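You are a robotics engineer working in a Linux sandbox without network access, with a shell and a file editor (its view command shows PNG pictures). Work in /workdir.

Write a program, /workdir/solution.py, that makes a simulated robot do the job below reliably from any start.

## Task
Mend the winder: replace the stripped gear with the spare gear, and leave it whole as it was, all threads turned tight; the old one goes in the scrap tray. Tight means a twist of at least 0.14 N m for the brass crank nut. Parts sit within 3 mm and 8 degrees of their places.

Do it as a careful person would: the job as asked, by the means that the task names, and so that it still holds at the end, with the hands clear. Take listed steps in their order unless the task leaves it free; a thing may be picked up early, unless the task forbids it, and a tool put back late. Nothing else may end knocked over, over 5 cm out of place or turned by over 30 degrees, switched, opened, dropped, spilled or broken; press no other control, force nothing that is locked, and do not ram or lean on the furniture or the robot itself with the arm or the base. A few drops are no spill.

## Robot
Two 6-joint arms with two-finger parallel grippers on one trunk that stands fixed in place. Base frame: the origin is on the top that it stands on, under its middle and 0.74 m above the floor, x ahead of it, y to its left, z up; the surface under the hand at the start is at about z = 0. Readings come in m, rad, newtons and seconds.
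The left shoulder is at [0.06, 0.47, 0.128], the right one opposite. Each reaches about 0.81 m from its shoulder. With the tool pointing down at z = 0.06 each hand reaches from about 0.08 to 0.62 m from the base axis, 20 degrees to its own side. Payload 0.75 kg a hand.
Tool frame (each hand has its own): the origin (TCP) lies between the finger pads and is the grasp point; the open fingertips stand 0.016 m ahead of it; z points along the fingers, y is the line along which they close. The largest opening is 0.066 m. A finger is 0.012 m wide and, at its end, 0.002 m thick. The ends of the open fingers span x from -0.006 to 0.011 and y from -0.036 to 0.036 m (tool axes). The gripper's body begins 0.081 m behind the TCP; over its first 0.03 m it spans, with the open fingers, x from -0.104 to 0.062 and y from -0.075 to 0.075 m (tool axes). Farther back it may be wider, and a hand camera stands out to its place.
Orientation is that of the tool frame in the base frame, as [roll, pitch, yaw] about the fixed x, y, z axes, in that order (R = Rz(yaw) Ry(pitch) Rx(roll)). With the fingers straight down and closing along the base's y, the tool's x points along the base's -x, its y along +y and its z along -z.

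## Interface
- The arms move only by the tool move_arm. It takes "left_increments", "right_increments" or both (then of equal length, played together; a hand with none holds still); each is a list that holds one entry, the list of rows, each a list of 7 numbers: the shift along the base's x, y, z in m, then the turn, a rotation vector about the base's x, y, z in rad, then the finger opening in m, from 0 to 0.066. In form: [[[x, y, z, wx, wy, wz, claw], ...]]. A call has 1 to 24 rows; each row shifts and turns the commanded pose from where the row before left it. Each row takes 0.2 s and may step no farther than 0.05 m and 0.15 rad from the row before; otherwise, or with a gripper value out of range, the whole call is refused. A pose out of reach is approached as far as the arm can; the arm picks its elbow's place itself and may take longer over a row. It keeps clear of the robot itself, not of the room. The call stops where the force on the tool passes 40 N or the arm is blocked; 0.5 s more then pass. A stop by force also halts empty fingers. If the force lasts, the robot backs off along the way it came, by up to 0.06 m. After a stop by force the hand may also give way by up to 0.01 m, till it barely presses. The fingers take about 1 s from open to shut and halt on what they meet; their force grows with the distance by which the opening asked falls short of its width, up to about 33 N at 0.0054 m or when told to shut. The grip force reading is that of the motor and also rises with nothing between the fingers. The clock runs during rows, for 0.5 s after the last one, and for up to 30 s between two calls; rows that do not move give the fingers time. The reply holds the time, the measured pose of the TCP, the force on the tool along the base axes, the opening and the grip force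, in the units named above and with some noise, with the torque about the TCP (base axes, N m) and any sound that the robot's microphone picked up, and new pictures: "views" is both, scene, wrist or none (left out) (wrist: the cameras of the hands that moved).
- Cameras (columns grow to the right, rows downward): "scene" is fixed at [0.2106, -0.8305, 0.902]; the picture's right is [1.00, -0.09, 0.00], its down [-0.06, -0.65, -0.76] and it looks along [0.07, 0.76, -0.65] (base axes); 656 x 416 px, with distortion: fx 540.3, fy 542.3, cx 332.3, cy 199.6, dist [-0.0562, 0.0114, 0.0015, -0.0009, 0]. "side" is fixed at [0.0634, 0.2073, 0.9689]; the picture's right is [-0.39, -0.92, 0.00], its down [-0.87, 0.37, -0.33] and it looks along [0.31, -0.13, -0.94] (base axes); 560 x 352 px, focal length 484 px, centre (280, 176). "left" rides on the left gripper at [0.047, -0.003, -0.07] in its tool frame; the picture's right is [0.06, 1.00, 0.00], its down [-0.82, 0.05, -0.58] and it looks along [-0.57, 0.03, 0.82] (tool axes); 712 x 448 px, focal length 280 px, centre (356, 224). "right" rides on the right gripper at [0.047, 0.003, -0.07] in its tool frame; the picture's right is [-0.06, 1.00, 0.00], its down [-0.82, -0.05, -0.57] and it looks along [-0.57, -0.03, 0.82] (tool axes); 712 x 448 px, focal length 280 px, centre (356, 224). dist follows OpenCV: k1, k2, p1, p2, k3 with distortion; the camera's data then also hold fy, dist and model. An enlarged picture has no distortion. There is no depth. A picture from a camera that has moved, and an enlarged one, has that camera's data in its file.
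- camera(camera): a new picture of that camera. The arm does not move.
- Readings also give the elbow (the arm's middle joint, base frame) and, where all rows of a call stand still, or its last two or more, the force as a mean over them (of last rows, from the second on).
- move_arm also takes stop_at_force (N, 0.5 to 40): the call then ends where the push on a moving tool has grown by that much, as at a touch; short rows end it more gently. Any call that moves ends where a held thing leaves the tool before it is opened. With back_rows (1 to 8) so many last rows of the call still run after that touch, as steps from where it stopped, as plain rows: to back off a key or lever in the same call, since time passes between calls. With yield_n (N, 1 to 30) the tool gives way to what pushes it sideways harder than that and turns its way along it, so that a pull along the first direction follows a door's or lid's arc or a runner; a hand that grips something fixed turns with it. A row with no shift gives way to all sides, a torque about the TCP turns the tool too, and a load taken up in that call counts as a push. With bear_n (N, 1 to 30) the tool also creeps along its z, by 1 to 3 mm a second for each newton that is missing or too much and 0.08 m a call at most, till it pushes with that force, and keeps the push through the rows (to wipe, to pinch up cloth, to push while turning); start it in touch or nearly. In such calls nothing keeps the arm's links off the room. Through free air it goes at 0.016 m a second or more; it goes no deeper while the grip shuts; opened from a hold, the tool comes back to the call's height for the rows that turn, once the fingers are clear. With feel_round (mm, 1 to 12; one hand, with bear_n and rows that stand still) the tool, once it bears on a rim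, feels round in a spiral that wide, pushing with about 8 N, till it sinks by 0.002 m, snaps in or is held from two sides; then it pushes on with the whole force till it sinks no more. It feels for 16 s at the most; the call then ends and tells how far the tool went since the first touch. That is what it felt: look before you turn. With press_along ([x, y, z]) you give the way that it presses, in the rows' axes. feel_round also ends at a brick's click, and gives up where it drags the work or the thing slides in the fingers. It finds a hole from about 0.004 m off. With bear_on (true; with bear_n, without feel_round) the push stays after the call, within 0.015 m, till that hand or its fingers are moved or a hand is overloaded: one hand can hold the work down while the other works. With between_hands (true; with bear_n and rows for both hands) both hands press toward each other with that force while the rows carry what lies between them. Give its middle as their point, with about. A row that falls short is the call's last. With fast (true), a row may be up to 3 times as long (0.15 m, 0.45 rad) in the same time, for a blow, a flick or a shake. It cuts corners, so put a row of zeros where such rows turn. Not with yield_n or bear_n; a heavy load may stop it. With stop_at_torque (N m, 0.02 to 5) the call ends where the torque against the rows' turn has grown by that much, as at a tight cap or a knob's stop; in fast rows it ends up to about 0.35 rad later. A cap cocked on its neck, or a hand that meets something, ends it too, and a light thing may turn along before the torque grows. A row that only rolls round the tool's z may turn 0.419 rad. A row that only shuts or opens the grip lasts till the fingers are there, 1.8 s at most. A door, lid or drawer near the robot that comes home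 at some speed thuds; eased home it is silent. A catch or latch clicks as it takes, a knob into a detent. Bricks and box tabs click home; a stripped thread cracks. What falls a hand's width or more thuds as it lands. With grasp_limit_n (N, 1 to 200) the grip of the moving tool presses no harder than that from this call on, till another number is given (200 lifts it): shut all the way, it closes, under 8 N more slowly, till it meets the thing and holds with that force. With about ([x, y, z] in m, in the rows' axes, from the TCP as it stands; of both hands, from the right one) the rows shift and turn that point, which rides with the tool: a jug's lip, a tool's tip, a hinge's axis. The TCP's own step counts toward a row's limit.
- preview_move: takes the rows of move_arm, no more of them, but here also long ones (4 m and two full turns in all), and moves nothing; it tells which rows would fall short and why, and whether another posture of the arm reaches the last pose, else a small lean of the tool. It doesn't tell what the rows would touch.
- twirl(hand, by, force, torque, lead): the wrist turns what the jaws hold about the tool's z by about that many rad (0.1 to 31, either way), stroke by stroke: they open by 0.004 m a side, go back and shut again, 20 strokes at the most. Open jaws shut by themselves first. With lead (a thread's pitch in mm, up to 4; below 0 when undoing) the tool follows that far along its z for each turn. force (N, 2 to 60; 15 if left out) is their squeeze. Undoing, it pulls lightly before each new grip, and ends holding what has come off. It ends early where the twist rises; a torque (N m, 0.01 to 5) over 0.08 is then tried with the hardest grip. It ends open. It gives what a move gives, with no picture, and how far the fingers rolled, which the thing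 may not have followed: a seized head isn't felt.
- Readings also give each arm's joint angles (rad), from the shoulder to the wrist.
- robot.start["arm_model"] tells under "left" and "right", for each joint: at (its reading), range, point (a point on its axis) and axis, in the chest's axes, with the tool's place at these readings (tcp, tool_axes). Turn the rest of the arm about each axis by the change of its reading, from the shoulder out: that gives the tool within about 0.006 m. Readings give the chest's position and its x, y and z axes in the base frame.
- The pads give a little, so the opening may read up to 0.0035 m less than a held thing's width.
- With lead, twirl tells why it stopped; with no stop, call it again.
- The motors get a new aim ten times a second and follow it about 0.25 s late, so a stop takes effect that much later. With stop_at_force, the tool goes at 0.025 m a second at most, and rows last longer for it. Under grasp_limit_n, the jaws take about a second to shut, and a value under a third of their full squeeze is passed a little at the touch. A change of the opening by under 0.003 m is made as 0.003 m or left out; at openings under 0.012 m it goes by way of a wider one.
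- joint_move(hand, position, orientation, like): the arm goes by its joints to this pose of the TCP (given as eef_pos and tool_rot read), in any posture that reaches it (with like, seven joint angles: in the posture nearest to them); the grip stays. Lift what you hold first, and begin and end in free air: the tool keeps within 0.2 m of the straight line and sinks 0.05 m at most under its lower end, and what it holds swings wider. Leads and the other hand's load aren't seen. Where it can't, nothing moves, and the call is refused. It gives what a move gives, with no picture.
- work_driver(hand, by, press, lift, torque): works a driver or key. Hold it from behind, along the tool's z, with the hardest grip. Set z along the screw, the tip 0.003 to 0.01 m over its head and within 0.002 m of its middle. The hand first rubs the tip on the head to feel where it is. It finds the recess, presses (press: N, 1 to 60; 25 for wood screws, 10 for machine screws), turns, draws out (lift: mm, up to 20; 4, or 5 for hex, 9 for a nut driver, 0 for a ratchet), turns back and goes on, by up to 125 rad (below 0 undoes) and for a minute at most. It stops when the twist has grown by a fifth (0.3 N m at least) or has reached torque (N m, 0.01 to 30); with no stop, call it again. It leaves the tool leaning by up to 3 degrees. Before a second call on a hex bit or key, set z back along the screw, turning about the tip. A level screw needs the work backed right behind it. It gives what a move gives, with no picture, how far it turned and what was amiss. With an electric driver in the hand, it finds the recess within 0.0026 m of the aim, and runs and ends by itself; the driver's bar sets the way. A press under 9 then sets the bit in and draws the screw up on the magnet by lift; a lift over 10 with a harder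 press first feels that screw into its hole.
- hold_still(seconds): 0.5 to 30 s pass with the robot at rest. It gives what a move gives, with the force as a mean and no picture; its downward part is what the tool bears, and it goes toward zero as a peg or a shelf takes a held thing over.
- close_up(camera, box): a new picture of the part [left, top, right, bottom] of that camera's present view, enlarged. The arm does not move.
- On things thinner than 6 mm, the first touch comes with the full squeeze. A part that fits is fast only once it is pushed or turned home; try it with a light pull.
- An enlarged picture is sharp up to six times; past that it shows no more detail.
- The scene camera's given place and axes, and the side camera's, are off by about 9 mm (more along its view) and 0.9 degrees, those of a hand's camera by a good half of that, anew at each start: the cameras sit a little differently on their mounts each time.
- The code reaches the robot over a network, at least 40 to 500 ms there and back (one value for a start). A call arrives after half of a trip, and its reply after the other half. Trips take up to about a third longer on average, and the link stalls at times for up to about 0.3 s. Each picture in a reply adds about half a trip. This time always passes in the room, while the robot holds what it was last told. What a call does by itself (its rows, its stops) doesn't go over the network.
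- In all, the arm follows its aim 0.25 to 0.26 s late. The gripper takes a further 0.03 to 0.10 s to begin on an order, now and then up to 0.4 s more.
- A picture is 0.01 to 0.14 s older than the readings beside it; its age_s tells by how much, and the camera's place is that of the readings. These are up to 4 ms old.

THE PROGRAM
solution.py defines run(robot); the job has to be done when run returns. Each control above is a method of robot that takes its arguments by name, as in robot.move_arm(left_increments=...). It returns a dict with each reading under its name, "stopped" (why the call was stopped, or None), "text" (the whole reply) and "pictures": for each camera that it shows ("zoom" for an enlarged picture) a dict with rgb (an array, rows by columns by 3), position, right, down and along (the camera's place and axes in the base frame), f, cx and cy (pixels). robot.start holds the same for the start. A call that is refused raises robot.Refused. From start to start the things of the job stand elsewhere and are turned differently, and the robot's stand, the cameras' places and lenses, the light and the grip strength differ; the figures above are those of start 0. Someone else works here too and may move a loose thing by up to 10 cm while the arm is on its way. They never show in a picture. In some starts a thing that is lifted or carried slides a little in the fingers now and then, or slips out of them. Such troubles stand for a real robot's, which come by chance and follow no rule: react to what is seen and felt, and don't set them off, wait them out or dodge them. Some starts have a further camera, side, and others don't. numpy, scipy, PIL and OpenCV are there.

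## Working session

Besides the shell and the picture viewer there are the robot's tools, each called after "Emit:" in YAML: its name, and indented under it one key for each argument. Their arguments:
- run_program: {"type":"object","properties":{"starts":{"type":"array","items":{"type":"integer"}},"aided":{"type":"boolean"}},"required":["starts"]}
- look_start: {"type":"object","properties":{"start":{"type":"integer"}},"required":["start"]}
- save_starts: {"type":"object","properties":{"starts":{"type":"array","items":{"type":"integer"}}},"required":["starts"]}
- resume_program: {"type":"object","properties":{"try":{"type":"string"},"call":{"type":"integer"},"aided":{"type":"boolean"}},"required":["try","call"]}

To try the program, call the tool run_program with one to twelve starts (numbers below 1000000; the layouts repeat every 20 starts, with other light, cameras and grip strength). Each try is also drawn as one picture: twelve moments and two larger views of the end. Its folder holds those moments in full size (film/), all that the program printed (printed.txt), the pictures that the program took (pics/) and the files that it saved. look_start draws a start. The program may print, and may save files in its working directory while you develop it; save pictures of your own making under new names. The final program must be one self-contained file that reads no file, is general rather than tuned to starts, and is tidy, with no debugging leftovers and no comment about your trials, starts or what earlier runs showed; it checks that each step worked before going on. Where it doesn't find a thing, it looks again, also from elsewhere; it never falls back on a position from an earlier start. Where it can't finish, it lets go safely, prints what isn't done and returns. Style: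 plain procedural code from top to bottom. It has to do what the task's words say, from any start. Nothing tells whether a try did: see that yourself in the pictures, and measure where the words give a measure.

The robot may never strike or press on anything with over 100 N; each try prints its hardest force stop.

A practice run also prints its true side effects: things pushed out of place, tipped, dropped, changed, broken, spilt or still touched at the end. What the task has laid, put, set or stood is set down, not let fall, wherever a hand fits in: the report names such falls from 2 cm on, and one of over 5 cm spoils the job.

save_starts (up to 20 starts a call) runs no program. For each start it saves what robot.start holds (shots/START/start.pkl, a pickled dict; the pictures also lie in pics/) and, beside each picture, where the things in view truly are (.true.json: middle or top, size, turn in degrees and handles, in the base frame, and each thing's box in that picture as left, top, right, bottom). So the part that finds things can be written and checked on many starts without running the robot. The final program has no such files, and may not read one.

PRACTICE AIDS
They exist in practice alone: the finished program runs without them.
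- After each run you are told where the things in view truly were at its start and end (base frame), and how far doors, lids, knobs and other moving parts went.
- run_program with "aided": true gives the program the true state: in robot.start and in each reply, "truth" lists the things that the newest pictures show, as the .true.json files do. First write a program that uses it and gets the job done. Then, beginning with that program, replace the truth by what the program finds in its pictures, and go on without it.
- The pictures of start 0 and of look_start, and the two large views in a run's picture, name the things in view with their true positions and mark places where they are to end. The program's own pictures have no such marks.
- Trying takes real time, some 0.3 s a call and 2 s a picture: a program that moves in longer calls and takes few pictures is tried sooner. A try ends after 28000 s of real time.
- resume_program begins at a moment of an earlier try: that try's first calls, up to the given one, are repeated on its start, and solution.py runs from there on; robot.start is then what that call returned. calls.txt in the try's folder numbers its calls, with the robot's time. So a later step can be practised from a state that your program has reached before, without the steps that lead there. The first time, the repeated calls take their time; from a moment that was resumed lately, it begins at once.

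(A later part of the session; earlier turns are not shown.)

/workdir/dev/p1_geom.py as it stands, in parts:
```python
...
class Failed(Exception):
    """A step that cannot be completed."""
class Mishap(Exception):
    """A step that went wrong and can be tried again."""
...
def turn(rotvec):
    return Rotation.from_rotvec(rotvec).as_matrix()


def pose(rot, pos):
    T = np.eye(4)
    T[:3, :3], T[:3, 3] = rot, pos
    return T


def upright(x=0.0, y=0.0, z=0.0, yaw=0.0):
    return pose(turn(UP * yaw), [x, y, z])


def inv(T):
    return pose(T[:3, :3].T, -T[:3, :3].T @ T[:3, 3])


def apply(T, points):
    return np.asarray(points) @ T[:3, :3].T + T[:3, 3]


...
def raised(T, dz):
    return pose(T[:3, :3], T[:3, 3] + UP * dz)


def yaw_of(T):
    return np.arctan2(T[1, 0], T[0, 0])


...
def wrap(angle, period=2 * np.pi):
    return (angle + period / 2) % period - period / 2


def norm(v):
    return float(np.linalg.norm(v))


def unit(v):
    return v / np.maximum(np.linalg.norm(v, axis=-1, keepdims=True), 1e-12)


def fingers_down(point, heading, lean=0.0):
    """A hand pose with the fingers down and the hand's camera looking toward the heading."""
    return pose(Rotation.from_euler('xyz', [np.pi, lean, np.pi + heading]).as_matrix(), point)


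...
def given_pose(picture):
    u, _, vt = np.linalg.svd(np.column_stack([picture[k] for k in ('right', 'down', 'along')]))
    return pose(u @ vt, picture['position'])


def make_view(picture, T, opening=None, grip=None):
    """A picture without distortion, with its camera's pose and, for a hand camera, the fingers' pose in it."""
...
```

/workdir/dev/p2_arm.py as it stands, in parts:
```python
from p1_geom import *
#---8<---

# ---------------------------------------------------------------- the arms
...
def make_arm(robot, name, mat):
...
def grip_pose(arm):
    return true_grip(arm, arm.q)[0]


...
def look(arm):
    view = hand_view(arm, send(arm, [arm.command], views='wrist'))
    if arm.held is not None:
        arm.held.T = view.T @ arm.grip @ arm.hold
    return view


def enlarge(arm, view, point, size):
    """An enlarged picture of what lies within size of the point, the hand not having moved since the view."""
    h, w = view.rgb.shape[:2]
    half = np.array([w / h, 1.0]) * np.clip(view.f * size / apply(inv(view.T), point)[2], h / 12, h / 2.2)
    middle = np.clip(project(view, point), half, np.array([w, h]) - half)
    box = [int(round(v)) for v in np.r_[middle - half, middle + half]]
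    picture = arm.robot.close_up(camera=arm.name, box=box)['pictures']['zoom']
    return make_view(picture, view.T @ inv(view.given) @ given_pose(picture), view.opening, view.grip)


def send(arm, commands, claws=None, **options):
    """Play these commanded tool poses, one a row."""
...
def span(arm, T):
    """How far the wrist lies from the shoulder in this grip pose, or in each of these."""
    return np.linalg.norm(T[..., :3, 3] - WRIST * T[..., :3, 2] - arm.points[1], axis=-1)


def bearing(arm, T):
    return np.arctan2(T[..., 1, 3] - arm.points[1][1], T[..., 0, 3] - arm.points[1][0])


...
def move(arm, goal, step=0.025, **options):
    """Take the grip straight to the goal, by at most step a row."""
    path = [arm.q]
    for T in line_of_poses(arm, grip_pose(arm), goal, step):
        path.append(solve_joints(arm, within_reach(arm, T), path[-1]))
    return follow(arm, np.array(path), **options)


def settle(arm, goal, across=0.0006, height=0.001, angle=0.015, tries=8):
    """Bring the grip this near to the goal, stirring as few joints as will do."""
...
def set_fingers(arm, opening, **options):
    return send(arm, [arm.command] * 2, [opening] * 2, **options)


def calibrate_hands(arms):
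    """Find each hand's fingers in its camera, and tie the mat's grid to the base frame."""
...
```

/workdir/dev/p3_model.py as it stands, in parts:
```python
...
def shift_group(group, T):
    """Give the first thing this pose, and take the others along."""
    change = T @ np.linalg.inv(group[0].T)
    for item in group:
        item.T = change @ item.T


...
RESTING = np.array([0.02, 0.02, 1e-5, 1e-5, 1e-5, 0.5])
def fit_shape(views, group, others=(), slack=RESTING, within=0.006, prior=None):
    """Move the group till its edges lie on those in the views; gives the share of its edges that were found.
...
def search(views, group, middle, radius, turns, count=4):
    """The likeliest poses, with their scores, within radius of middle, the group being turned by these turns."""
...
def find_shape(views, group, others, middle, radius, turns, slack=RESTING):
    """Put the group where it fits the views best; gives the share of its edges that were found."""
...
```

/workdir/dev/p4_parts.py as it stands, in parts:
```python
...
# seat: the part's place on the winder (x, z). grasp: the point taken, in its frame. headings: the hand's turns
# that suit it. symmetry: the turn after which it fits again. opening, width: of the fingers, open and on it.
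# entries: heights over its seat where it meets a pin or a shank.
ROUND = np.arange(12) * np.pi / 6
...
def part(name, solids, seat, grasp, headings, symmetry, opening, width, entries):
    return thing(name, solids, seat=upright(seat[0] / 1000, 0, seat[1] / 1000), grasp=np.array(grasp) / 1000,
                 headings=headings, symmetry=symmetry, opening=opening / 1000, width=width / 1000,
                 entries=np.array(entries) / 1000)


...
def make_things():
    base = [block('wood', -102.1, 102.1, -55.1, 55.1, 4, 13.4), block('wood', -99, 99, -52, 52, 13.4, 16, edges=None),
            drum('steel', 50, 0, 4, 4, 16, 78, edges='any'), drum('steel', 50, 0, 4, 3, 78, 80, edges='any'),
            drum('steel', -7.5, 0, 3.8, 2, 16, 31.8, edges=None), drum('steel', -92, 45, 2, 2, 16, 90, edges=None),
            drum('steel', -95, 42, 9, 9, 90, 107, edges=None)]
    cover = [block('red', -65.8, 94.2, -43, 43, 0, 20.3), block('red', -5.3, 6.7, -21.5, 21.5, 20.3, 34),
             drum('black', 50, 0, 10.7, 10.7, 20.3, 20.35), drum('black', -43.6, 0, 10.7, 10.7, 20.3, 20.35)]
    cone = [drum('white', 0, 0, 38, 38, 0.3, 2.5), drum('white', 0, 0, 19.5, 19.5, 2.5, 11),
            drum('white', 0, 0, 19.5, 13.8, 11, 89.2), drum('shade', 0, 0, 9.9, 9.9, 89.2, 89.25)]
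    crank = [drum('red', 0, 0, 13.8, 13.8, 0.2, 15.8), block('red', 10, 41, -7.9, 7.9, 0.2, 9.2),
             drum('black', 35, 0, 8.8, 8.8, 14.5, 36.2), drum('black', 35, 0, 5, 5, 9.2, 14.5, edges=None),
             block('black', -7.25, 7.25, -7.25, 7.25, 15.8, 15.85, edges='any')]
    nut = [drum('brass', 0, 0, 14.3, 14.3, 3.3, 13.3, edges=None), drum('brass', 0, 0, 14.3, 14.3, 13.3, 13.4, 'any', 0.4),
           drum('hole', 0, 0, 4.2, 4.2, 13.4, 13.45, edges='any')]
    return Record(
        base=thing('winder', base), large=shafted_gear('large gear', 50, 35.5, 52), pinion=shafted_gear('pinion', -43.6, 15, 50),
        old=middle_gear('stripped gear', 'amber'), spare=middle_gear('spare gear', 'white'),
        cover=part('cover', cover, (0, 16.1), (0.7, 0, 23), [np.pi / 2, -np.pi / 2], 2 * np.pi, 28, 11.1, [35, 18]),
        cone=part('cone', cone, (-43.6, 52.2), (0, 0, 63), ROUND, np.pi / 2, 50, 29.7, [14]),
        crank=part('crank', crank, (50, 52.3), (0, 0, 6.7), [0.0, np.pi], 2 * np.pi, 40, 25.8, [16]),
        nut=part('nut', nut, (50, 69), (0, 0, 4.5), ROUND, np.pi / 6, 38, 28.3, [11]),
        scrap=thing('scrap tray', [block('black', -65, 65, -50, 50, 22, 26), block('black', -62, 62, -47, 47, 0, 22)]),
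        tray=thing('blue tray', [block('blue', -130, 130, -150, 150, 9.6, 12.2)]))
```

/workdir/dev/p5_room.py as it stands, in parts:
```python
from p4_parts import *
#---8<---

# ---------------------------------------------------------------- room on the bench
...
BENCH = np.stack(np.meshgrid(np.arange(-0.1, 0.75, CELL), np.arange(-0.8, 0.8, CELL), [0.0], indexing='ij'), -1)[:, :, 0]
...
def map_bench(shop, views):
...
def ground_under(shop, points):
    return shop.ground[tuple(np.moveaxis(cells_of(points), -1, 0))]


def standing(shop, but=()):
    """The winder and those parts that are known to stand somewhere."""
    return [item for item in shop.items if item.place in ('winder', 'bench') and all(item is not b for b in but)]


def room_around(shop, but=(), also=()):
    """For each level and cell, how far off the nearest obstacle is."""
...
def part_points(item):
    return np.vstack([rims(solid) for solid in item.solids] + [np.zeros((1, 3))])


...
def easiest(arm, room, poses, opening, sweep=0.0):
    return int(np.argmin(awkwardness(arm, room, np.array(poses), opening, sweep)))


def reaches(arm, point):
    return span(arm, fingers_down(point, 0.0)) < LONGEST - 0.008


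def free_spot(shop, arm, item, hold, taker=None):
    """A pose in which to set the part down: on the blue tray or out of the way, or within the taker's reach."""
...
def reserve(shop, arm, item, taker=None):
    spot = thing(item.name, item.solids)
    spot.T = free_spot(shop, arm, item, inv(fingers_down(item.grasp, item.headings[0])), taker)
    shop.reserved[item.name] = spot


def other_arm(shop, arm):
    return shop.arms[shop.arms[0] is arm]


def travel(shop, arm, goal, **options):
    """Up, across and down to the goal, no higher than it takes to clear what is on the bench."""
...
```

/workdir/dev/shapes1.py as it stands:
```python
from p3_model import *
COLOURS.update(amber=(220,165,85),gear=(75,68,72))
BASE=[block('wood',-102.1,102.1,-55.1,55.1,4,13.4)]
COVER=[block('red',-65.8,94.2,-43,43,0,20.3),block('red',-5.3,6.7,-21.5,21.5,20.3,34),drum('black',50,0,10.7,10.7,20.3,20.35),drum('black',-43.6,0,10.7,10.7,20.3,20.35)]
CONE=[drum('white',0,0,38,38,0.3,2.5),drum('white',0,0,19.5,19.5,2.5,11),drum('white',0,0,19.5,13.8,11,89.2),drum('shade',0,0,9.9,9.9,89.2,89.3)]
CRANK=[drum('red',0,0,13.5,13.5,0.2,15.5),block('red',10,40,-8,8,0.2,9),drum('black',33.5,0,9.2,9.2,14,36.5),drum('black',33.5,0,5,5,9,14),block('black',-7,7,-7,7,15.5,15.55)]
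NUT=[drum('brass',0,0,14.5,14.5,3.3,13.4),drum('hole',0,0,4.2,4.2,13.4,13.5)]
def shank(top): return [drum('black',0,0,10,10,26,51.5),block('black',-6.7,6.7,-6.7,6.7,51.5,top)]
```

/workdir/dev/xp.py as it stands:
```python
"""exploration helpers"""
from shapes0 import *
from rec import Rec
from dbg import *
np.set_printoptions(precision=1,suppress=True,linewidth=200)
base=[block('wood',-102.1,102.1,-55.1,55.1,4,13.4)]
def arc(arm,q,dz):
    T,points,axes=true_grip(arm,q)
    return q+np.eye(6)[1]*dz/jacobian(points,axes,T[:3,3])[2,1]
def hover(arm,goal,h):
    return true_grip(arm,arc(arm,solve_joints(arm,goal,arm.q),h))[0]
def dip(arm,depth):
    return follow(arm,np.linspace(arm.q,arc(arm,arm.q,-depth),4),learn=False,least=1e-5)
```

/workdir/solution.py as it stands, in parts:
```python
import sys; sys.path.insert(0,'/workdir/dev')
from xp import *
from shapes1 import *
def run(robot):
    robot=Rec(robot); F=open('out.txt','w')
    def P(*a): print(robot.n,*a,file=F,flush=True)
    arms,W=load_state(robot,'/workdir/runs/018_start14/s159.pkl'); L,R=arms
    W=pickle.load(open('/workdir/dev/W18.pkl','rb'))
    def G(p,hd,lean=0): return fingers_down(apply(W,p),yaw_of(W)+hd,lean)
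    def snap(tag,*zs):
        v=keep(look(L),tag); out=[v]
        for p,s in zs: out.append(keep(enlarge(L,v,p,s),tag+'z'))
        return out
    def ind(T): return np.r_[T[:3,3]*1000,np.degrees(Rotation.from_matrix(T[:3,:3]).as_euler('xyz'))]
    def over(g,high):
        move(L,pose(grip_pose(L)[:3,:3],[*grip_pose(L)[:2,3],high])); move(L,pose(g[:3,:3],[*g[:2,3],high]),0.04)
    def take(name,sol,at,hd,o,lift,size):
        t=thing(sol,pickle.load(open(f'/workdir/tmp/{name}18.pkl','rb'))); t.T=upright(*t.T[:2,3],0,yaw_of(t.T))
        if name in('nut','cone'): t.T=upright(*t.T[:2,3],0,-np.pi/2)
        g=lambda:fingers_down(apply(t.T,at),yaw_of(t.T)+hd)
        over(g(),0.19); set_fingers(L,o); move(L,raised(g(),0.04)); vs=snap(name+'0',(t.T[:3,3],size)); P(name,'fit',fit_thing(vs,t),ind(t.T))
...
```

```bash
cd /workdir/dev; cat > p6_handle.py <<'EOF'
from p5_room import *
from dbg import note, keep, mm, checkpoint
#---8<---

# ---------------------------------------------------------------- finding things

HOVER = 0.045
SEEN = 0.5
ON_BENCH = np.array([0.02, 0.02, 0.002, 1e-5, 1e-5, 0.5])
ON_PIN = np.array([0.001, 0.001, 0.004, 0.005, 0.005, 0.1])
SLIDING = np.array([0.004, 0.0005, 0.004, 0.02, 0.12, 0.03])


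def on_winder(shop):
    return [item for item in shop.items if item.place == 'winder']


def in_the_way(shop, arm, but):
    """The things that may hide these from the hand's camera."""
    return standing(shop, but) + [item for item in [arm.held] if item is not None and all(item is not b for b in but)]


def look_closely(arm, item):
    view = look(arm)
    keep(view, item.name)  #DEV
    points = apply(item.T, part_points(item))
    middle = (points.min(0) + points.max(0)) / 2
    size = np.linalg.norm(points - middle, axis=1).max() + 0.008
    if size > 0.075:
        return [view]
    return [view, keep(enlarge(arm, view, middle, size), item.name + 'z')]  #DEV
    return [view, enlarge(arm, view, middle, size)]


def side_of(arm):
    return np.sign(arm.points[1][1])


def withdraw(shop, arm):
    """Take the hand up and out to its own side."""
    rest = fingers_down([0.25, 0.45 * side_of(arm), 0.25], 0.0)
    if norm(gap(rest, grip_pose(arm))[:3]) > 0.03:
        travel(shop, arm, rest)


def survey(shop):
    """Views of the whole bench from above, each hand taking its own side."""
    views = []
    for arm in shop.arms:
        withdraw(shop, other_arm(shop, arm))
        side = side_of(arm)
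        for x, y, heading in ((0.3, 0.42, 0.0), (0.42, 0.2, 0.0), (0.3, 0.1, -0.8), (0.18, 0.14, -0.8)):
            travel(shop, arm, fingers_down([x, y * side, 0.25], heading * side))
            views.append(look(arm))
            keep(views[-1], 'survey')  #DEV
    return views


def turns_of(item):
    period = getattr(item, 'symmetry', 2 * np.pi)
    return np.arange(0, period, np.pi / 18) if period > 2 else [0.0]


def look_for(shop, arm, group):
    """Find a thing that is not where it was: near that place first, then all over the bench."""
    lead, was = group[0], group[0].T.copy()
    outward = unit((was[:3, 3] - arm.points[1]) * [1, 1, 0])
    views = []
    for shift in (-0.07, 0.05):
        point = was[:3, 3] * [1, 1, 0] + shift * outward + 0.22 * UP
        travel(shop, arm, fingers_down(point, np.arctan2(outward[1], outward[0])))
        views.append(look(arm))
        keep(views[-1], 'lookfor')  #DEV
    for middle, radius in ((was[:2, 3], 0.15), ((0.3, 0.0), 0.5)):
        shift_group(group, upright(*was[:3, 3], yaw_of(was)))
        share = find_shape(views, group, in_the_way(shop, arm, group), middle, radius, turns_of(lead), ON_BENCH)
        note('look_for', lead.name, radius, round(share, 2), mm(was), mm(lead.T))  #DEV
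        if share > 0.4:
            return
        views += survey(shop) if radius < 0.5 else []
    shift_group(group, was)
    raise Failed(f'the {lead.name} cannot be found')


def sight(shop, arm, group, views, slack, within=0.006):
    """Measure where the group stands; where it is not seen there, look for it and begin the step anew."""
    lead, was = group[0], group[0].T.copy()
    share = fit_shape(views, group, in_the_way(shop, arm, group), slack, within)
    note('sight', lead.name, round(share, 2), views[0].exact, mm(lead.T), 'd', mm(gap(lead.T, was)))  #DEV
    if share < SEEN:
        shift_group(group, was)
        if lead.place == 'winder' and lead is not shop.base:
            lead.place = 'bench'
        look_for(shop, arm, group)
        raise Mishap(f'the {lead.name} was not where it had been')


def sight_part(shop, arm, item):
    views = look_closely(arm, item)
    if item.place == 'winder':
        sight(shop, arm, on_winder(shop), views[:1], RESTING)
    sight(shop, arm, [item], views, ON_PIN if item.place == 'winder' else ON_BENCH)


# ---------------------------------------------------------------- taking and putting

def grip_for(item, heading):
    """The grip pose on the part as it stands, with the part between the middles of the fingers' ends."""
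    return item.T @ fingers_down(item.grasp + apply(upright(yaw=heading), [0.0015, 0, 0]), heading)


def best_heading(shop, arm, item):
    poses = [grip_for(item, heading) for heading in item.headings]
    return item.headings[easiest(arm, room_around(shop, [item]), poses, item.opening)]


def approach(shop, arm, item, heading):
    """Bring the open fingers round the part, measuring from above where it is."""
    withdraw(shop, other_arm(shop, arm))
    arm.claw = item.opening
    for _ in range(3):
        travel(shop, arm, raised(grip_for(item, heading), HOVER))
        sight_part(shop, arm, item)
        if norm(gap(grip_for(item, heading), grip_pose(arm))[:2]) < 0.012:
            break
    move(arm, raised(grip_for(item, heading), HOVER - 0.012), 0.01, dwell=0, relax=False, learn=False)
    move(arm, raised(grip_for(item, heading), 0.001), 0.008)
    ok = settle(arm, grip_for(item, heading))
    note('approach', item.name, round(np.degrees(heading)), ok, mm(gap(grip_pose(arm), grip_for(item, heading))))  #DEV


def pick_up(shop, arm, item):
    """Take the part that lies between the open fingers, and lift it straight off what it sits on."""
    set_fingers(arm, 0.0, grasp_limit_n=200)
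    note('width', item.name, round(arm.opening * 1e3, 1))  #DEV
    if abs(arm.opening - item.width) > 0.003:
        raise Mishap(f'the fingers have missed the {item.name}')
    views = look_closely(arm, item)
    sight(shop, arm, [item], views, np.array([0.003, 0.003, 0.001, 0.005, 0.005, 0.1]), 0.004)
    lift = item.entries[0] + 0.014 if item.place == 'winder' else 0.02
    arm.held, arm.hold, item.place = item, inv(views[0].T @ arm.grip) @ item.T, 'hand'
    note('hold', item.name, mm(arm.hold))  #DEV
    goal = raised(grip_pose(arm), lift)
    move(arm, goal, 0.005)
    note('lifted', item.name, mm(gap(grip_pose(arm), goal)), round(arm.opening * 1e3, 1))  #DEV


def check_hold(shop, arm):
    """Look at the part in the hand, and follow it if it has slid."""
    item = arm.held
    item.T = grip_pose(arm) @ arm.hold
    views = look_closely(arm, item)
    grip, was = views[0].T @ arm.grip, item.T.copy()
    spread = np.kron(np.eye(2), grip[:3, :3]) * SLIDING
    spread[:3, 3:] = np.cross(spread[3:, 3:].T, was[:3, 3] - grip[:3, 3]).T
    share = fit_shape(views, [item], standing(shop), spread @ spread.T, 0.006)
    change = gap(item.T, was)
    note('check_hold', item.name, round(share, 2), views[0].exact, mm(gap(inv(grip) @ item.T, arm.hold)))  #DEV
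    if share > SEEN and (norm(change[:3]) > 0.0008 or norm(change[3:]) > 0.035):
        arm.hold = inv(grip) @ item.T
    item.T = grip @ arm.hold
    return views


def height_over(arm, goal):
    return (grip_pose(arm) @ arm.hold)[2, 3] - goal[2, 3]


def let_go(arm, place, spot):
    item, arm.held = arm.held, None
    item.T, item.place = spot, place
    set_fingers(arm, item.opening)
    move(arm, raised(grip_pose(arm), HOVER), 0.008)


def set_down(shop, arm, spot):
    """Lower the held part to the spot till it stands, and let go."""
    item = arm.held
    travel(shop, arm, raised(spot, 0.02) @ inv(arm.hold))
    check_hold(shop, arm)
    move(arm, over(arm, spot @ inv(arm.hold), 0.004), 0.005)
    note('set_down', item.name, mm(spot), round(height_over(arm, spot) * 1e3, 1))  #DEV
    for _ in range(4):
        went = dip(arm, 0.009)
        note(' dip', round(went * 1e3, 1), round(height_over(arm, spot) * 1e3, 1))  #DEV
        if went < 0.005:
            break
    stands = grip_pose(arm) @ arm.hold
    let_go(arm, 'bench', upright(*stands[:2, 3], spot[2, 3], yaw_of(stands)))


def park(shop, arm, item):
    set_down(shop, arm, free_spot(shop, arm, item, arm.hold))
    shop.reserved.pop(item.name, None)


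def pass_on(shop, arm, item):
    set_down(shop, arm, free_spot(shop, arm, item, arm.hold, other_arm(shop, arm)))


def easiest_turn(shop, arm, spot):
    """Of the turns in which the held part fits the spot, the one that suits the arm best."""
    spots = [spot @ upright(yaw=yaw) for yaw in np.arange(0, 6.2, arm.held.symmetry)]
    return spots[easiest(arm, room_around(shop), [T @ inv(arm.hold) for T in spots], arm.held.opening)]


def put_in_scrap(shop, arm, item):
    spot = easiest_turn(shop, arm, raised(shop.scrap.T, 0.004))
    travel(shop, arm, raised(spot, 0.1) @ inv(arm.hold))
    sight(shop, arm, [shop.scrap], [keep(look(arm), 'scrap')], RESTING, 0.012)  #DEV
    set_down(shop, arm, pose(spot[:3, :3], shop.scrap.T[:3, 3] + 0.004 * UP))
    sight_part(shop, arm, item)
    if norm(gap(item.T, shop.scrap.T)[:2]) > 0.025:
        raise Mishap('the stripped gear is not in the scrap tray')


def seat_of(shop, item):
    """The part's pose on the winder; the cone and the crank take the turn of their square shanks."""
    carrier = {'cone': shop.pinion, 'crank': shop.large}.get(item.name, shop.base)
    return upright(*(shop.base.T @ item.seat)[:3, 3], yaw_of(carrier.T))


def lower_onto(arm, seat):
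    """Lower the held part over each pin or shank in turn and press it down; tells whether nothing was in its way."""
    for height in arm.held.entries:
        start = over(arm, raised(seat, height) @ inv(arm.hold), 0.003)
        move(arm, raised(start, 0.001), 0.006)
        ok = settle(arm, start, 0.0005, 0.001, 0.008)
        note(' entry', ok, mm(inv(seat) @ grip_pose(arm) @ arm.hold))  #DEV
        dip(arm, 0.01)
        note(' dip', mm(inv(seat) @ grip_pose(arm) @ arm.hold))  #DEV
        if height_over(arm, seat) > max(height - 0.003, 0.004):
            return False
    if height_over(arm, seat) > 0.004:
        move(arm, over(arm, seat @ inv(arm.hold), 0.002), 0.003, learn=False)
        note(' down', mm(inv(seat) @ grip_pose(arm) @ arm.hold))  #DEV
        dip(arm, 0.008)
        note(' dip', mm(inv(seat) @ grip_pose(arm) @ arm.hold))  #DEV
    return True


def fit_on(shop, arm, item):
    """Put the held part on its seat, trying a little to each side where it does not go on."""
    withdraw(shop, other_arm(shop, arm))
    turned = inv(seat_of(shop, item)) @ easiest_turn(shop, arm, seat_of(shop, item))
    clear = item.entries[0] + 0.02
    travel(shop, arm, raised(seat_of(shop, item) @ turned, clear) @ inv(arm.hold))
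    square = item is shop.cone or item is shop.crank
    for x, y, yaw in ((0, 0, 0), (0, 0, 0), (1, 0, 1), (-1, 0, -1), (0, 1, 2), (0, -1, -2), (0, 0, 3), (0, 0, -3), (0, 0, 4)):
        views = check_hold(shop, arm)
        sight(shop, arm, on_winder(shop), views[:1], RESTING)
        seat = seat_of(shop, item) @ turned
        seat = seat @ (upright(yaw=0.18 * yaw) if square else upright(0.001 * x, 0.001 * y))
        if lower_onto(arm, seat):
            check_hold(shop, arm)
            note('seated?', item.name, mm(inv(seat) @ item.T))  #DEV
            if item.T[2, 3] - seat[2, 3] < 0.003:
                break
        move(arm, raised(seat, clear - 0.008) @ inv(arm.hold), 0.004)
    else:
        raise Failed(f'the {item.name} does not go on')
    let_go(arm, 'winder', seat)
    sight_part(shop, arm, item)
    miss = gap(item.T, seat_of(shop, item))
    note('after', item.name, mm(miss))  #DEV
    if norm(miss[:3]) > 0.0025:
        raise Mishap(f'the {item.name} is not on its seat')


def recover(shop):
    """After a mishap: open a hand that holds nothing, and take it up out of the way."""
    for arm in shop.arms:
        item = arm.held
        if item is not None and arm.opening < item.width - 0.005:
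            here = grip_pose(arm) @ arm.hold
            item.T = upright(*here[:2, 3], ground_under(shop, here[:3, 3]), yaw_of(here))
            item.place, arm.held = 'bench', None
        if grip_pose(arm)[2, 3] < 0.16:
            if arm.held is None:
                set_fingers(arm, max(arm.claw, arm.opening + 0.012))
            move(arm, raised(grip_pose(arm), HOVER), 0.008)


def persist(shop, step, *args):
    """Do a step, and after a mishap do it anew."""
    for _ in range(6):
        try:
            return step(shop, *args)
        except Mishap as mishap:
            print(f'{mishap}; trying again')
            note('MISHAP', mishap)  #DEV
            recover(shop)
    raise Failed('it has gone wrong too often')


def carry(shop, arm, item, put):
    """Fetch the part and put it away with this hand; the other hand passes it over where it lies out of reach."""
    if arm.held is None:
        helper, point = other_arm(shop, arm), apply(item.T, item.grasp)
        if item.place != 'winder' and not reaches(arm, point) and reaches(helper, point):
            persist(shop, carry, helper, item, pass_on)
        approach(shop, arm, item, best_heading(shop, arm, item))
        pick_up(shop, arm, item)
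    put(shop, arm, item)
EOF
cat > p7_job.py <<'EOF'
from p6_handle import *
#---8<---

# ---------------------------------------------------------------- the nut
# The crank's knob leaves the fingers a quarter of a turn, so the nut is turned in strokes.

SWEEP = 0.81
THREAD = 0.008


def nut_heading(shop, arm, way):
    """The hand's heading, in the nut's frame, at which a stroke begins; way is 1 to undo and -1 to tighten."""
    nut = shop.nut
    nut.T = upright(*nut.T[:3, 3], yaw_of(shop.crank.T))
    poses = [grip_for(nut, heading) for heading in (0.0, np.pi)]
    return np.pi * easiest(arm, room_around(shop, [nut]), poses, nut.opening, SWEEP) - way * SWEEP


def nut_height(shop):
    """How far the nut stands over the crank."""
    return shop.nut.T[2, 3] - shop.nut.seat[2, 3] + THREAD


def strokes(arm, way, count, opening):
    """Shut, turn, open and turn back, so many times; gives the twist read at the end of each turn."""
    start = arm.command
    end, twists = start @ upright(yaw=-2 * way * SWEEP), []
    for _ in range(count):
        reply = send(arm, [start, end, end], [0.0] * 3, grasp_limit_n=200)
        twists.append(-way * reply[arm.name + '_moment'][2])
        note('  stroke', round(twists[-1], 2), round(arm.opening * 1e3, 1), reply.get('sound'), reply[arm.name + '_grasp_force'])  #DEV
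        send(arm, [end, start], [opening] * 2)
    return twists


def undo_nut(shop, arm):
    nut = shop.nut
    heading = nut_heading(shop, arm, 1)
    approach(shop, arm, nut, heading)
    for _ in range(14):
        before = nut_height(shop)
        strokes(arm, 1, 4, nut.opening)
        sight_part(shop, arm, nut)
        note('nut height', round(nut_height(shop) * 1e3, 2))  #DEV
        settle(arm, grip_for(nut, heading))
        if before > THREAD - 0.003 and nut_height(shop) - before < 0.0006:
            return
    raise Failed('the nut does not come undone')


def tighten_nut(shop, arm):
    nut = shop.nut
    heading = nut_heading(shop, arm, -1)
    approach(shop, arm, nut, heading)
    for _ in range(20):
        twists = strokes(arm, -1, 4 if nut_height(shop) > 0.002 else 1, nut.opening)
        sight_part(shop, arm, nut)
        note('nut height', round(nut_height(shop) * 1e3, 2))  #DEV
        if nut_height(shop) < 0.0015 and twists[-1] > 0.25:
            move(arm, raised(grip_pose(arm), HOVER), 0.008)
            return
        settle(arm, grip_for(nut, heading))
    raise Failed('the nut does not come tight')


# ---------------------------------------------------------------- the job

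def take_stock(shop):
    """Find the winder, the spare gear and the trays, and map the room on the bench."""
    views = calibrate_hands(shop.arms)
    for arm in sorted(shop.arms, key=lambda arm: -side_of(arm) * grip_pose(arm)[1, 3]):
        withdraw(shop, arm)
    views += survey(shop)
    winder = [shop.base, shop.large, shop.pinion, shop.old, shop.cover, shop.cone, shop.crank, shop.nut]
    for item in winder[1:]:
        item.T = item.seat.copy()
    shop.nut.T, shop.spare.T = raised(shop.nut.seat, -THREAD), upright(z=0.005)
    for group, place in ((winder, 'winder'), ([shop.scrap], 'bench'), ([shop.spare], 'bench'), ([shop.tray], 'bench')):
        share = find_shape(views, group, standing(shop), (0.3, 0.0), 0.5, turns_of(group[0]))
        note('found', group[0].name, round(share, 2), mm(group[0].T))  #DEV
        if share > 0.4:
            for item in group:
                item.place = place
        elif group[0] is not shop.tray:
            raise Failed(f'the {group[0].name} cannot be found')
    map_bench(shop, views)


def nearest_arm(shop, point):
    return min(shop.arms, key=lambda arm: span(arm, fingers_down(point, 0.0)))


def plan_room(shop, arm):
    if not all(reaches(arm, item.T[:3, 3]) for item in (shop.spare, shop.scrap)):
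        reserve(shop, arm, shop.spare, other_arm(shop, arm))
    reserve(shop, arm, shop.cover)
    reserve(shop, arm, shop.cone)


def measure_shank(shop, arm, gear):
    """Look from beside the gear's square shank how it is turned."""
    top = apply(gear.T, [0, 0, 0.05])
    heading = bearing(arm, gear.T)
    travel(shop, arm, fingers_down(top + apply(upright(yaw=heading), [0.01, 0, 0.035]), heading))
    view = look(arm)
    views, was, fits = [view, enlarge(arm, view, top, 0.025)], gear.T.copy(), []
    keep(views[0], 'shank'); keep(views[1], 'shankz')  #DEV
    for yaw in (0, -0.5, 0.5):
        gear.T = was @ upright(yaw=yaw)
        fits.append((fit_shape(views, [gear], standing(shop, [gear]), np.array([4e-4] * 2 + [1e-5] * 3 + [0.3]), 0.003), gear.T))
    note('shank', gear.name, [(round(s, 2), mm(gap(T, was))) for s, T in fits])  #DEV
    yaw = yaw_of(max(fits, key=lambda fit: fit[0])[1]) - yaw_of(was)
    gear.T = was @ upright(yaw=wrap(yaw, np.pi / 2))


def remove_nut(shop, arm):
    if shop.nut.place == 'winder':
        undo_nut(shop, arm)
        pick_up(shop, arm, shop.nut)
    carry(shop, arm, shop.nut, park)


def mount(shop, arm, item):
    if arm.held is None and (item is shop.cone or item is shop.crank):
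        measure_shank(shop, arm, shop.pinion if item is shop.cone else shop.large)
    carry(shop, arm, item, fit_on)


def make_shop(robot):
    shop, mat = make_things(), Record(phase=None)
    shop.arms = [make_arm(robot, name, mat) for name in ('left', 'right')]
    shop.items = [shop.base, shop.large, shop.pinion, shop.old, shop.spare, shop.cover, shop.cone, shop.crank, shop.nut]
    shop.reserved, shop.obstacles, shop.ground = {}, np.zeros(BENCH.shape[:2]), np.zeros(BENCH.shape[:2])
    return shop


def steps_of(shop):
    arm, scrapper = nearest_arm(shop, shop.base.T[:3, 3]), nearest_arm(shop, shop.scrap.T[:3, 3])
    plan_room(shop, arm) if not shop.reserved and shop.nut.place == 'winder' and shop.spare.place == 'bench' else None
    steps = [('take the nut off', remove_nut, arm)]
    steps += [(f'take the {item.name} off', carry, arm, item, park) for item in (shop.crank, shop.cone, shop.cover)]
    if reaches(arm, shop.scrap.T[:3, 3]):
        scrapper = arm
    else:
        steps += [('take the stripped gear out', carry, arm, shop.old, pass_on)]
    steps += [('put the stripped gear in the scrap tray', carry, scrapper, shop.old, put_in_scrap)]
    steps += [(f'fit the {item.name}', mount, arm, item) for item in (shop.spare, shop.cover, shop.cone, shop.crank, shop.nut)]
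    return steps + [('tighten the nut', tighten_nut, arm)]


def run(robot):
    shop = make_shop(robot)
    take_stock(shop)
    for name, *step in steps_of(shop):
        checkpoint(shop, name)  #DEV
        persist(shop, *step)
    for arm in shop.arms:
        withdraw(shop, arm)
EOF
cat > dbg.py <<'EOF'
"""dev helpers used inside runs"""
import pickle,os,numpy as np,cv2,time
from scipy.spatial.transform import Rotation
N=[0]; ROBOT=[None]; OUT=[None]; T0=time.time()
def note(*a):
    if ROBOT[0] is None: print(*a); return
    if OUT[0] is None: OUT[0]=open('out.txt','w')
    print(f'{ROBOT[0].n} v{N[0]}',*a,file=OUT[0],flush=True)
def mm(T):
    T=np.asarray(T)
    v=np.r_[T[:3,3]*1000,np.degrees(Rotation.from_matrix(T[:3,:3]).as_euler('xyz'))] if T.ndim==2 else np.r_[T[:3]*1000,np.degrees(T[3:])]
    return '['+' '.join(f'{x:.1f}' for x in v[:3])+' |'+''.join(f' {x:.1f}' for x in v[3:])+']'
def keep(view,tag):
    if ROBOT[0] is None: return view
    os.makedirs('views',exist_ok=True); N[0]+=1
    d={k:v for k,v in vars(view).items() if k!='soft'}
    d['rgb']=cv2.imencode('.png',d['rgb'])[1]
    if SHOP[0] is not None: d['things']={k:(v.T.copy(),v.place) for k,v in vars(SHOP[0]).items() if hasattr(v,'solids')}
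    pickle.dump(d,open(f'views/{N[0]:03d}_{tag.replace(" ","")}.pkl','wb')); return view
SHOP=[None]
def loadview(path):
    from types import SimpleNamespace
    d=pickle.load(open(path,'rb'))
    if d['rgb'].ndim<3: d['rgb']=cv2.imdecode(d['rgb'],1)
    d['soft']=cv2.GaussianBlur(d['rgb'].astype(np.float32),(0,0),0.8)
    return SimpleNamespace(**d)
def checkpoint(shop,name):
    SHOP[0]=shop
    if ROBOT[0] is None: return
    note('==',name,f'sim {ROBOT[0].t:.0f} wall {time.time()-T0:.0f}')
    for a in shop.arms: a.robot=None
    pickle.dump((shop,name),open(f's{ROBOT[0].n}.pkl','wb'))
    for a in shop.arms: a.robot=ROBOT[0]
def restore(robot,path):
    """the saved shop, with the present shapes and facts"""
    from p4_parts import make_things
    shop,name=pickle.load(open(path,'rb'))
    for a in shop.arms: a.robot=robot
    for k,t in vars(make_things()).items():
        if hasattr(shop,k): vars(getattr(shop,k)).update({f:v for f,v in vars(t).items() if f not in('T','place')})
        else: setattr(shop,k,t)
    SHOP[0]=shop
    return shop,name
def save_state(arms,extra=None,name='state'):
    pickle.dump(([{k:v for k,v in vars(a).items() if k!='robot'} for a in arms],extra),open(name+'.pkl','wb'))
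def load_state(robot,path):
    from types import SimpleNamespace
    A,extra=pickle.load(open(path,'rb'))
    return [SimpleNamespace(robot=robot,**a) for a in A],extra
EOF
cat > rec.py <<'EOF'
import pickle, numpy as np, os, dbg
class Rec:
    """wraps robot; logs every call and reply (without rgb) to log.pkl"""
    def __init__(s, robot, n=0):
        s._r=robot; s.start=robot.start; s.Refused=robot.Refused; s.n=n; s.t=robot.start.get('time_s',0)
        s._f=open('log.pkl','wb'); s._dump('start',{},robot.start); dbg.ROBOT[0]=s
    def _dump(s,name,kw,r):
        d=dict(r); s.t=r.get('time_s',s.t)
        d['pictures']={c:{k:v for k,v in p.items() if k!='rgb'} for c,p in (r.get('pictures') or {}).items()}
        pickle.dump((s.n,name,kw,d),s._f); s._f.flush()
        if r.get('sound') and name!='start': dbg.note('SOUND',r['sound'])
    def __getattr__(s,name):
        f=getattr(s._r,name)
        def g(**kw):
            s.n+=1
            r=f(**kw); s._dump(name,kw,r); return r
        return g
def load(run):
    import glob
    out=[]
    with open(glob.glob(f'/workdir/runs/{run}*/log.pkl')[0],'rb') as f:
        while True:
            try: out.append(pickle.load(f))
            except EOFError: break
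    return out
EOF
cat > build.py <<'EOF'
"""build.py final | dev [checkpoint.pkl [steps]] : writes ../solution.py"""
import sys,glob,re
mode=sys.argv[1]; out=''
for f in sorted(glob.glob('/workdir/dev/p[1-9]_*.py')):
    if 'old' in f: continue
    t=open(f).read(); out+=t.split('#---8<---\n')[1] if '#---8<---' in t else t
    out+='\n'
out=out.rstrip()+'\n'
if mode=='final':
    out=''.join(l for l in out.splitlines(True) if '#DEV' not in l)
else:
    out="import sys; sys.path.insert(0,'/workdir/dev')\nfrom dbg import note,keep,mm,checkpoint,restore\nimport dbg,rec,traceback\n"+out
    if len(sys.argv)>2:
        n=int(re.search(r's(\d+)\.pkl',sys.argv[2]).group(1)); count=int(sys.argv[3]) if len(sys.argv)>3 else 99
        out+=f'''
def run(robot):
    robot=rec.Rec(robot,{n}); shop,first=restore(robot,{sys.argv[2]!r})
    steps=steps_of(shop); k=[s[0] for s in steps].index(first)
    for name,*step in steps[k:k+{count}]:
        checkpoint(shop,name); persist(shop,*step)
    checkpoint(shop,'end')
    if {count}==99:
        for arm in shop.arms: withdraw(shop,arm)
'''
    else:
        out+='''
_run=run
def run(robot):
    robot=rec.Rec(robot); _run(robot); note('END',f'sim {robot.t:.0f} wall {dbg.time.time()-dbg.T0:.0f}')
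'''
open('/workdir/solution.py','w').write(out); print(len(out.splitlines()),'lines')
EOF
python3 - <<'EOF'
import re
s=open('/workdir/dev/p4_parts.py').read()
s=s.replace("nut=part('nut', nut, (50, 69), (0, 0, 4.5), ROUND, np.pi / 6, 38, 28.3, [11])","nut=part('nut', nut, (50, 77), (0, 0, 4.5), ROUND, np.pi / 6, 38, 28.3, [3])")
open('/workdir/dev/p4_parts.py','w').write(s)
import pickle,sys
sys.path.insert(0,'/workdir/dev')
from rec import load
L=load('020')
for n,name,kw,r in L[-6:-3]: print(n,name,list(r.keys())); 
print(L[-3][3]['text'])
print([ (n,r['sound']) for n,_,_,r in L if r.get('sound')])
import re
print(set(m for n,_,_,r in L for m in re.findall(r'.*sound.*',r.get('text',''))))
EOF
python3 build.py dev
```

```text
132 move_arm ['stopped', 'text', 'time_s', 'left_eef_pos', 'left_tool_rot', 'left_wrist_force', 'left_mean force', 'left_moment', 'left_grip_width', 'left_grasp_force', 'left_joint angles', 'left_elbow', 'right_eef_pos', 'right_tool_rot', 'right_wrist_force', 'right_mean force', 'right_moment', 'right_grip_width', 'right_grasp_force', 'right_joint angles', 'right_elbow', "left joints allow a turn about the tool's z of", 'chest position', 'chest axes', 'pictures']
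133 move_arm ['stopped', 'text', 'time_s', 'left_eef_pos', 'left_tool_rot', 'left_wrist_force', 'left_mean force', 'left_moment', 'left_grip_width', 'left_grasp_force', 'left_joint angles', 'left_elbow', 'right_eef_pos', 'right_tool_rot', 'right_wrist_force', 'right_mean force', 'right_moment', 'right_grip_width', 'right_grasp_force', 'right_joint angles', 'right_elbow', "left joints allow a turn about the tool's z of", 'chest position', 'chest axes', 'pictures']
134 move_arm ['stopped', 'text', 'time_s', 'left_eef_pos', 'left_tool_rot', 'left_wrist_force', 'left_moment', 'left_grip_width', 'left_grasp_force', 'left_joint angles', 'left_elbow', 'right_eef_pos', 'right_tool_rot', 'right_wrist_force', 'right_moment', 'right_grip_width', 'right_grasp_force', 'right_joint angles', 'right_elbow', "left joints allow a turn about the tool's z of", 'chest position', 'chest axes', 'pictures']
time_s: 810.1
left_eef_pos: [0.2367, 0.1629, 0.2073]
left_tool_rot: [3.115, 0.072, 1.613]
left_wrist_force: [-3.0, 4.6, -6.1]
left_moment: [-0.08, 0.03, 0.03]
left_grip_width: 0.05
left_grasp_force: 0.1
left_joint angles: [1.042, -0.065, 0.0, 1.717, 0.01, 1.414, -0.487]
left_elbow: [0.0799, 0.435, 0.4311]
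right_eef_pos: [0.3008, -0.47, 0.3262]
right_tool_rot: [-3.139, -0.003, 3.136]
right_wrist_force: [0.4, 0.3, 0.0]
right_moment: [0.01, 0.01, -0.02]
right_grip_width: 0.0659
right_grasp_force: 0.2
right_joint angles: [0.002, -0.337, 0.0, 1.585, -0.002, 1.899, 0.005]
right_elbow: [0.0171, -0.47, 0.4308]
left joints allow a turn about the tool's z of: [2.443, -3.491]
chest position: [0.0001, 0.0001, 0.128]
chest axes: [[1.0, 0.0, 0.0], [0.0, 1.0, 0.0], [0.0, 0.0, 1.0]]
[]
set()
1500 lines
```

```bash
cd /workdir/dev; python3 - <<'EOF'
import re
def sub(f,a,b,n=1):
    s=open(f).read(); assert a in s,(f,a); open(f,'w').write(s.replace(a,b))
sub('p2_arm.py',"from p1_geom import *\n","from p1_geom import *\nfrom dbg import note, keep, mm, checkpoint\n")
sub('p2_arm.py',"        arm.held.T = view.T @ arm.grip @ arm.hold\n","        arm.held.T = view.T @ arm.grip @ arm.hold\n    keep(view)  #DEV\n")
sub('p2_arm.py',"    return make_view(picture, view.T @ inv(view.given) @ given_pose(picture), view.opening, view.grip)",
"    return keep(make_view(picture, view.T @ inv(view.given) @ given_pose(picture), view.opening, view.grip))  #DEV\n    return make_view(picture, view.T @ inv(view.given) @ given_pose(picture), view.opening, view.grip)")
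s=open('p6_handle.py').read()
s=s.replace("from dbg import note, keep, mm, checkpoint\n","")
s=re.sub(r".*keep\((view, item.name|views\[-1\]).*\n","",s)
s=s.replace("""    if size > 0.075:
        return [view]
    return [view, keep(enlarge(arm, view, middle, size), item.name + 'z')]  #DEV
    return [view, enlarge(arm, view, middle, size)]""","    return [view] if size > 0.075 else [view, enlarge(arm, view, middle, size)]")
s=s.replace("[keep(look(arm), 'scrap')], RESTING, 0.012)  #DEV","[look(arm)], RESTING, 0.012)")
open('p6_handle.py','w').write(s)
sub('p7_job.py',"    keep(views[0], 'shank'); keep(views[1], 'shankz')  #DEV\n","")
sub('p7_job.py',", reply.get('sound')","")
sub('dbg.py',"def keep(view,tag):\n    if ROBOT[0] is None: return view\n","def keep(view,tag=None):\n    if ROBOT[0] is None: return view\n    if tag is None:\n        import inspect\n        st=[f.function for f in inspect.stack(0)[1:6]]; tag=[f for f in st if f not in('look','enlarge','look_closely','sight_part')][0]+'Z'*(st[0]=='enlarge')\n")
sub('rec.py',"        if r.get('sound') and name!='start': dbg.note('SOUND',r['sound'])","        odd={k:v for k,v in d.items() if not k.startswith(('left','right','chest')) and k not in('text','time_s','pictures','arm_model') and v}\n        if odd and name!='start': dbg.note('ODD',odd)")
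EOF
python3 build.py dev; python3 -c "
import sys; sys.path.insert(0,'/workdir'); import solution"
```

```text
1495 lines
```

Emit:
run_program:
  starts: [14]

```text
start 14: the program crashed; ended at 399 s after 173 calls; force stops 6, the hardest at 52 N; side effects: winder crank is still touched; picture: runs/021_start14/film.png
truly, at the start (base frame, m): wool winder base middle [0.24, 0.133, 0.05], turned -90.0 degrees; large black gear middle [0.24, 0.083, 0.042], turned -90.0 degrees; spare gear middle [0.208, -0.076, 0.013], turned -61.0 degrees; red gear cover middle [0.24, 0.119, 0.033], turned -90.0 degrees; white winding cone middle [0.24, 0.177, 0.097], turned -90.0 degrees; red crank middle [0.24, 0.067, 0.071], turned -90.0 degrees; brass crank nut middle [0.24, 0.083, 0.076], turned -90.0 degrees; winder scrap top [0.415, -0.106, 0.004], turned -105.0 degrees; yellow t-shirt middle [0.3, -0.43, 0.04], its own corners (two of the hem, then the upper outer ends) [[0.287, -0.46, 0.012], [0.296, -0.402, 0.007], [0.271, -0.344, 0.006], [0.354, -0.48, 0.006]], the middle of its top edge [0.304, -0.387, 0.051], 17% lying open; cream sewing basket middle [0.402, -0.422, 0.028], turned -90.0 degrees; pink t-shirt middle [0.503, -0.425, 0.037], its own corners (two of the hem, then the upper outer ends) [[0.459, -0.426, 0.006], [0.504, -0.439, 0.006], [0.553, -0.503, 0.006], [0.495, -0.322, 0.009]], the middle of its top edge [0.553, -0.396, 0.007], 20% lying open; blue tray middle [0.314, 0.448, 0.007], turned -95.0 degrees; wool winder leaflet middle [0.607, 0.155, 0.133], turned -90.0 degrees
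truly, at the end (base frame, m): wool winder base middle [0.141, 0.239, 0.05], turned -153.0 degrees; large black gear middle [0.097, 0.216, 0.042], turned -91.0 degrees; spare gear middle [0.208, -0.076, 0.013], turned -61.0 degrees; red gear cover middle [0.128, 0.232, 0.033], turned -153.0 degrees; white winding cone middle [0.18, 0.258, 0.097], turned -153.0 degrees; red crank middle [0.095, 0.202, 0.127], turned -91.0 degrees; brass crank nut middle [0.277, 0.53, 0.012], turned -167.0 degrees; winder scrap top [0.415, -0.106, 0.004], turned -105.0 degrees; yellow corner tile middle [0.01, 0.11, 0.012], turned -91.0 degrees; yellow t-shirt middle [0.3, -0.43, 0.04], its own corners (two of the hem, then the upper outer ends) [[0.287, -0.46, 0.012], [0.296, -0.402, 0.007], [0.271, -0.344, 0.006], [0.354, -0.48, 0.006]], the middle of its top edge [0.304, -0.387, 0.051], 17% lying open; yellow spares tray middle [0.208, -0.076, 0.007], turned -61.0 degrees; cream sewing basket middle [0.402, -0.422, 0.028], turned -90.0 degrees; blue tray middle [0.316, 0.454, 0.007], turned -96.0 degrees; pink t-shirt middle [0.503, -0.425, 0.037], its own corners (two of the hem, then the upper outer ends) [[0.459, -0.426, 0.006], [0.504, -0.439, 0.006], [0.553, -0.503, 0.006], [0.495, -0.322, 0.009]], the middle of its top edge [0.553, -0.396, 0.007], 20% lying open
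the left arm was stopped: stopped in row 4 (left hand): the force on the tool passed its limit at 52 N (the readings are from after the stop); the commanded pose is now the measured one; trying again
the left arm was stopped: stopped in row 5 (left hand): the force on the tool passed its limit at 48 N (the readings are from after the stop); the commanded pose is now the measured one; trying again
the left arm was stopped: stopped in row 6 (left hand): the force on the tool passed its limit at 40 N (the readings are from after the stop); the commanded pose is now the measured one; trying again
the left arm was stopped: stopped in row 6 (left hand): the force on the tool passed its limit at 47 N (the readings are from after the stop); the commanded pose is now the measured one; trying again
the left arm was stopped: stopped in row 4 (left hand): the force on the tool passed its limit at 52 N (the readings are from after the stop); the commanded pose is now the measured one; trying again
the left arm was stopped: stopped in row 4 (left hand): the force on the tool passed its limit at 46 N (the readings are from after the stop); the commanded pose is now the measured one; trying again
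Traceback (most recent call last):
  File "solution.py", line 1495, in run
    robot=rec.Rec(robot); _run(robot); note('END',f'sim {robot.t:.0f} wall {dbg.time.time()-dbg.T0:.0f}')
                          ~~~~^^^^^^^
  File "solution.py", line 1489, in run
    persist(shop, *step)
    ~~~~~~~^^^^^^^^^^^^^
  File "solution.py", line 1324, in persist
    raise Failed('it has gone wrong too often')
<run_path>.Failed: it has gone wrong too often
```

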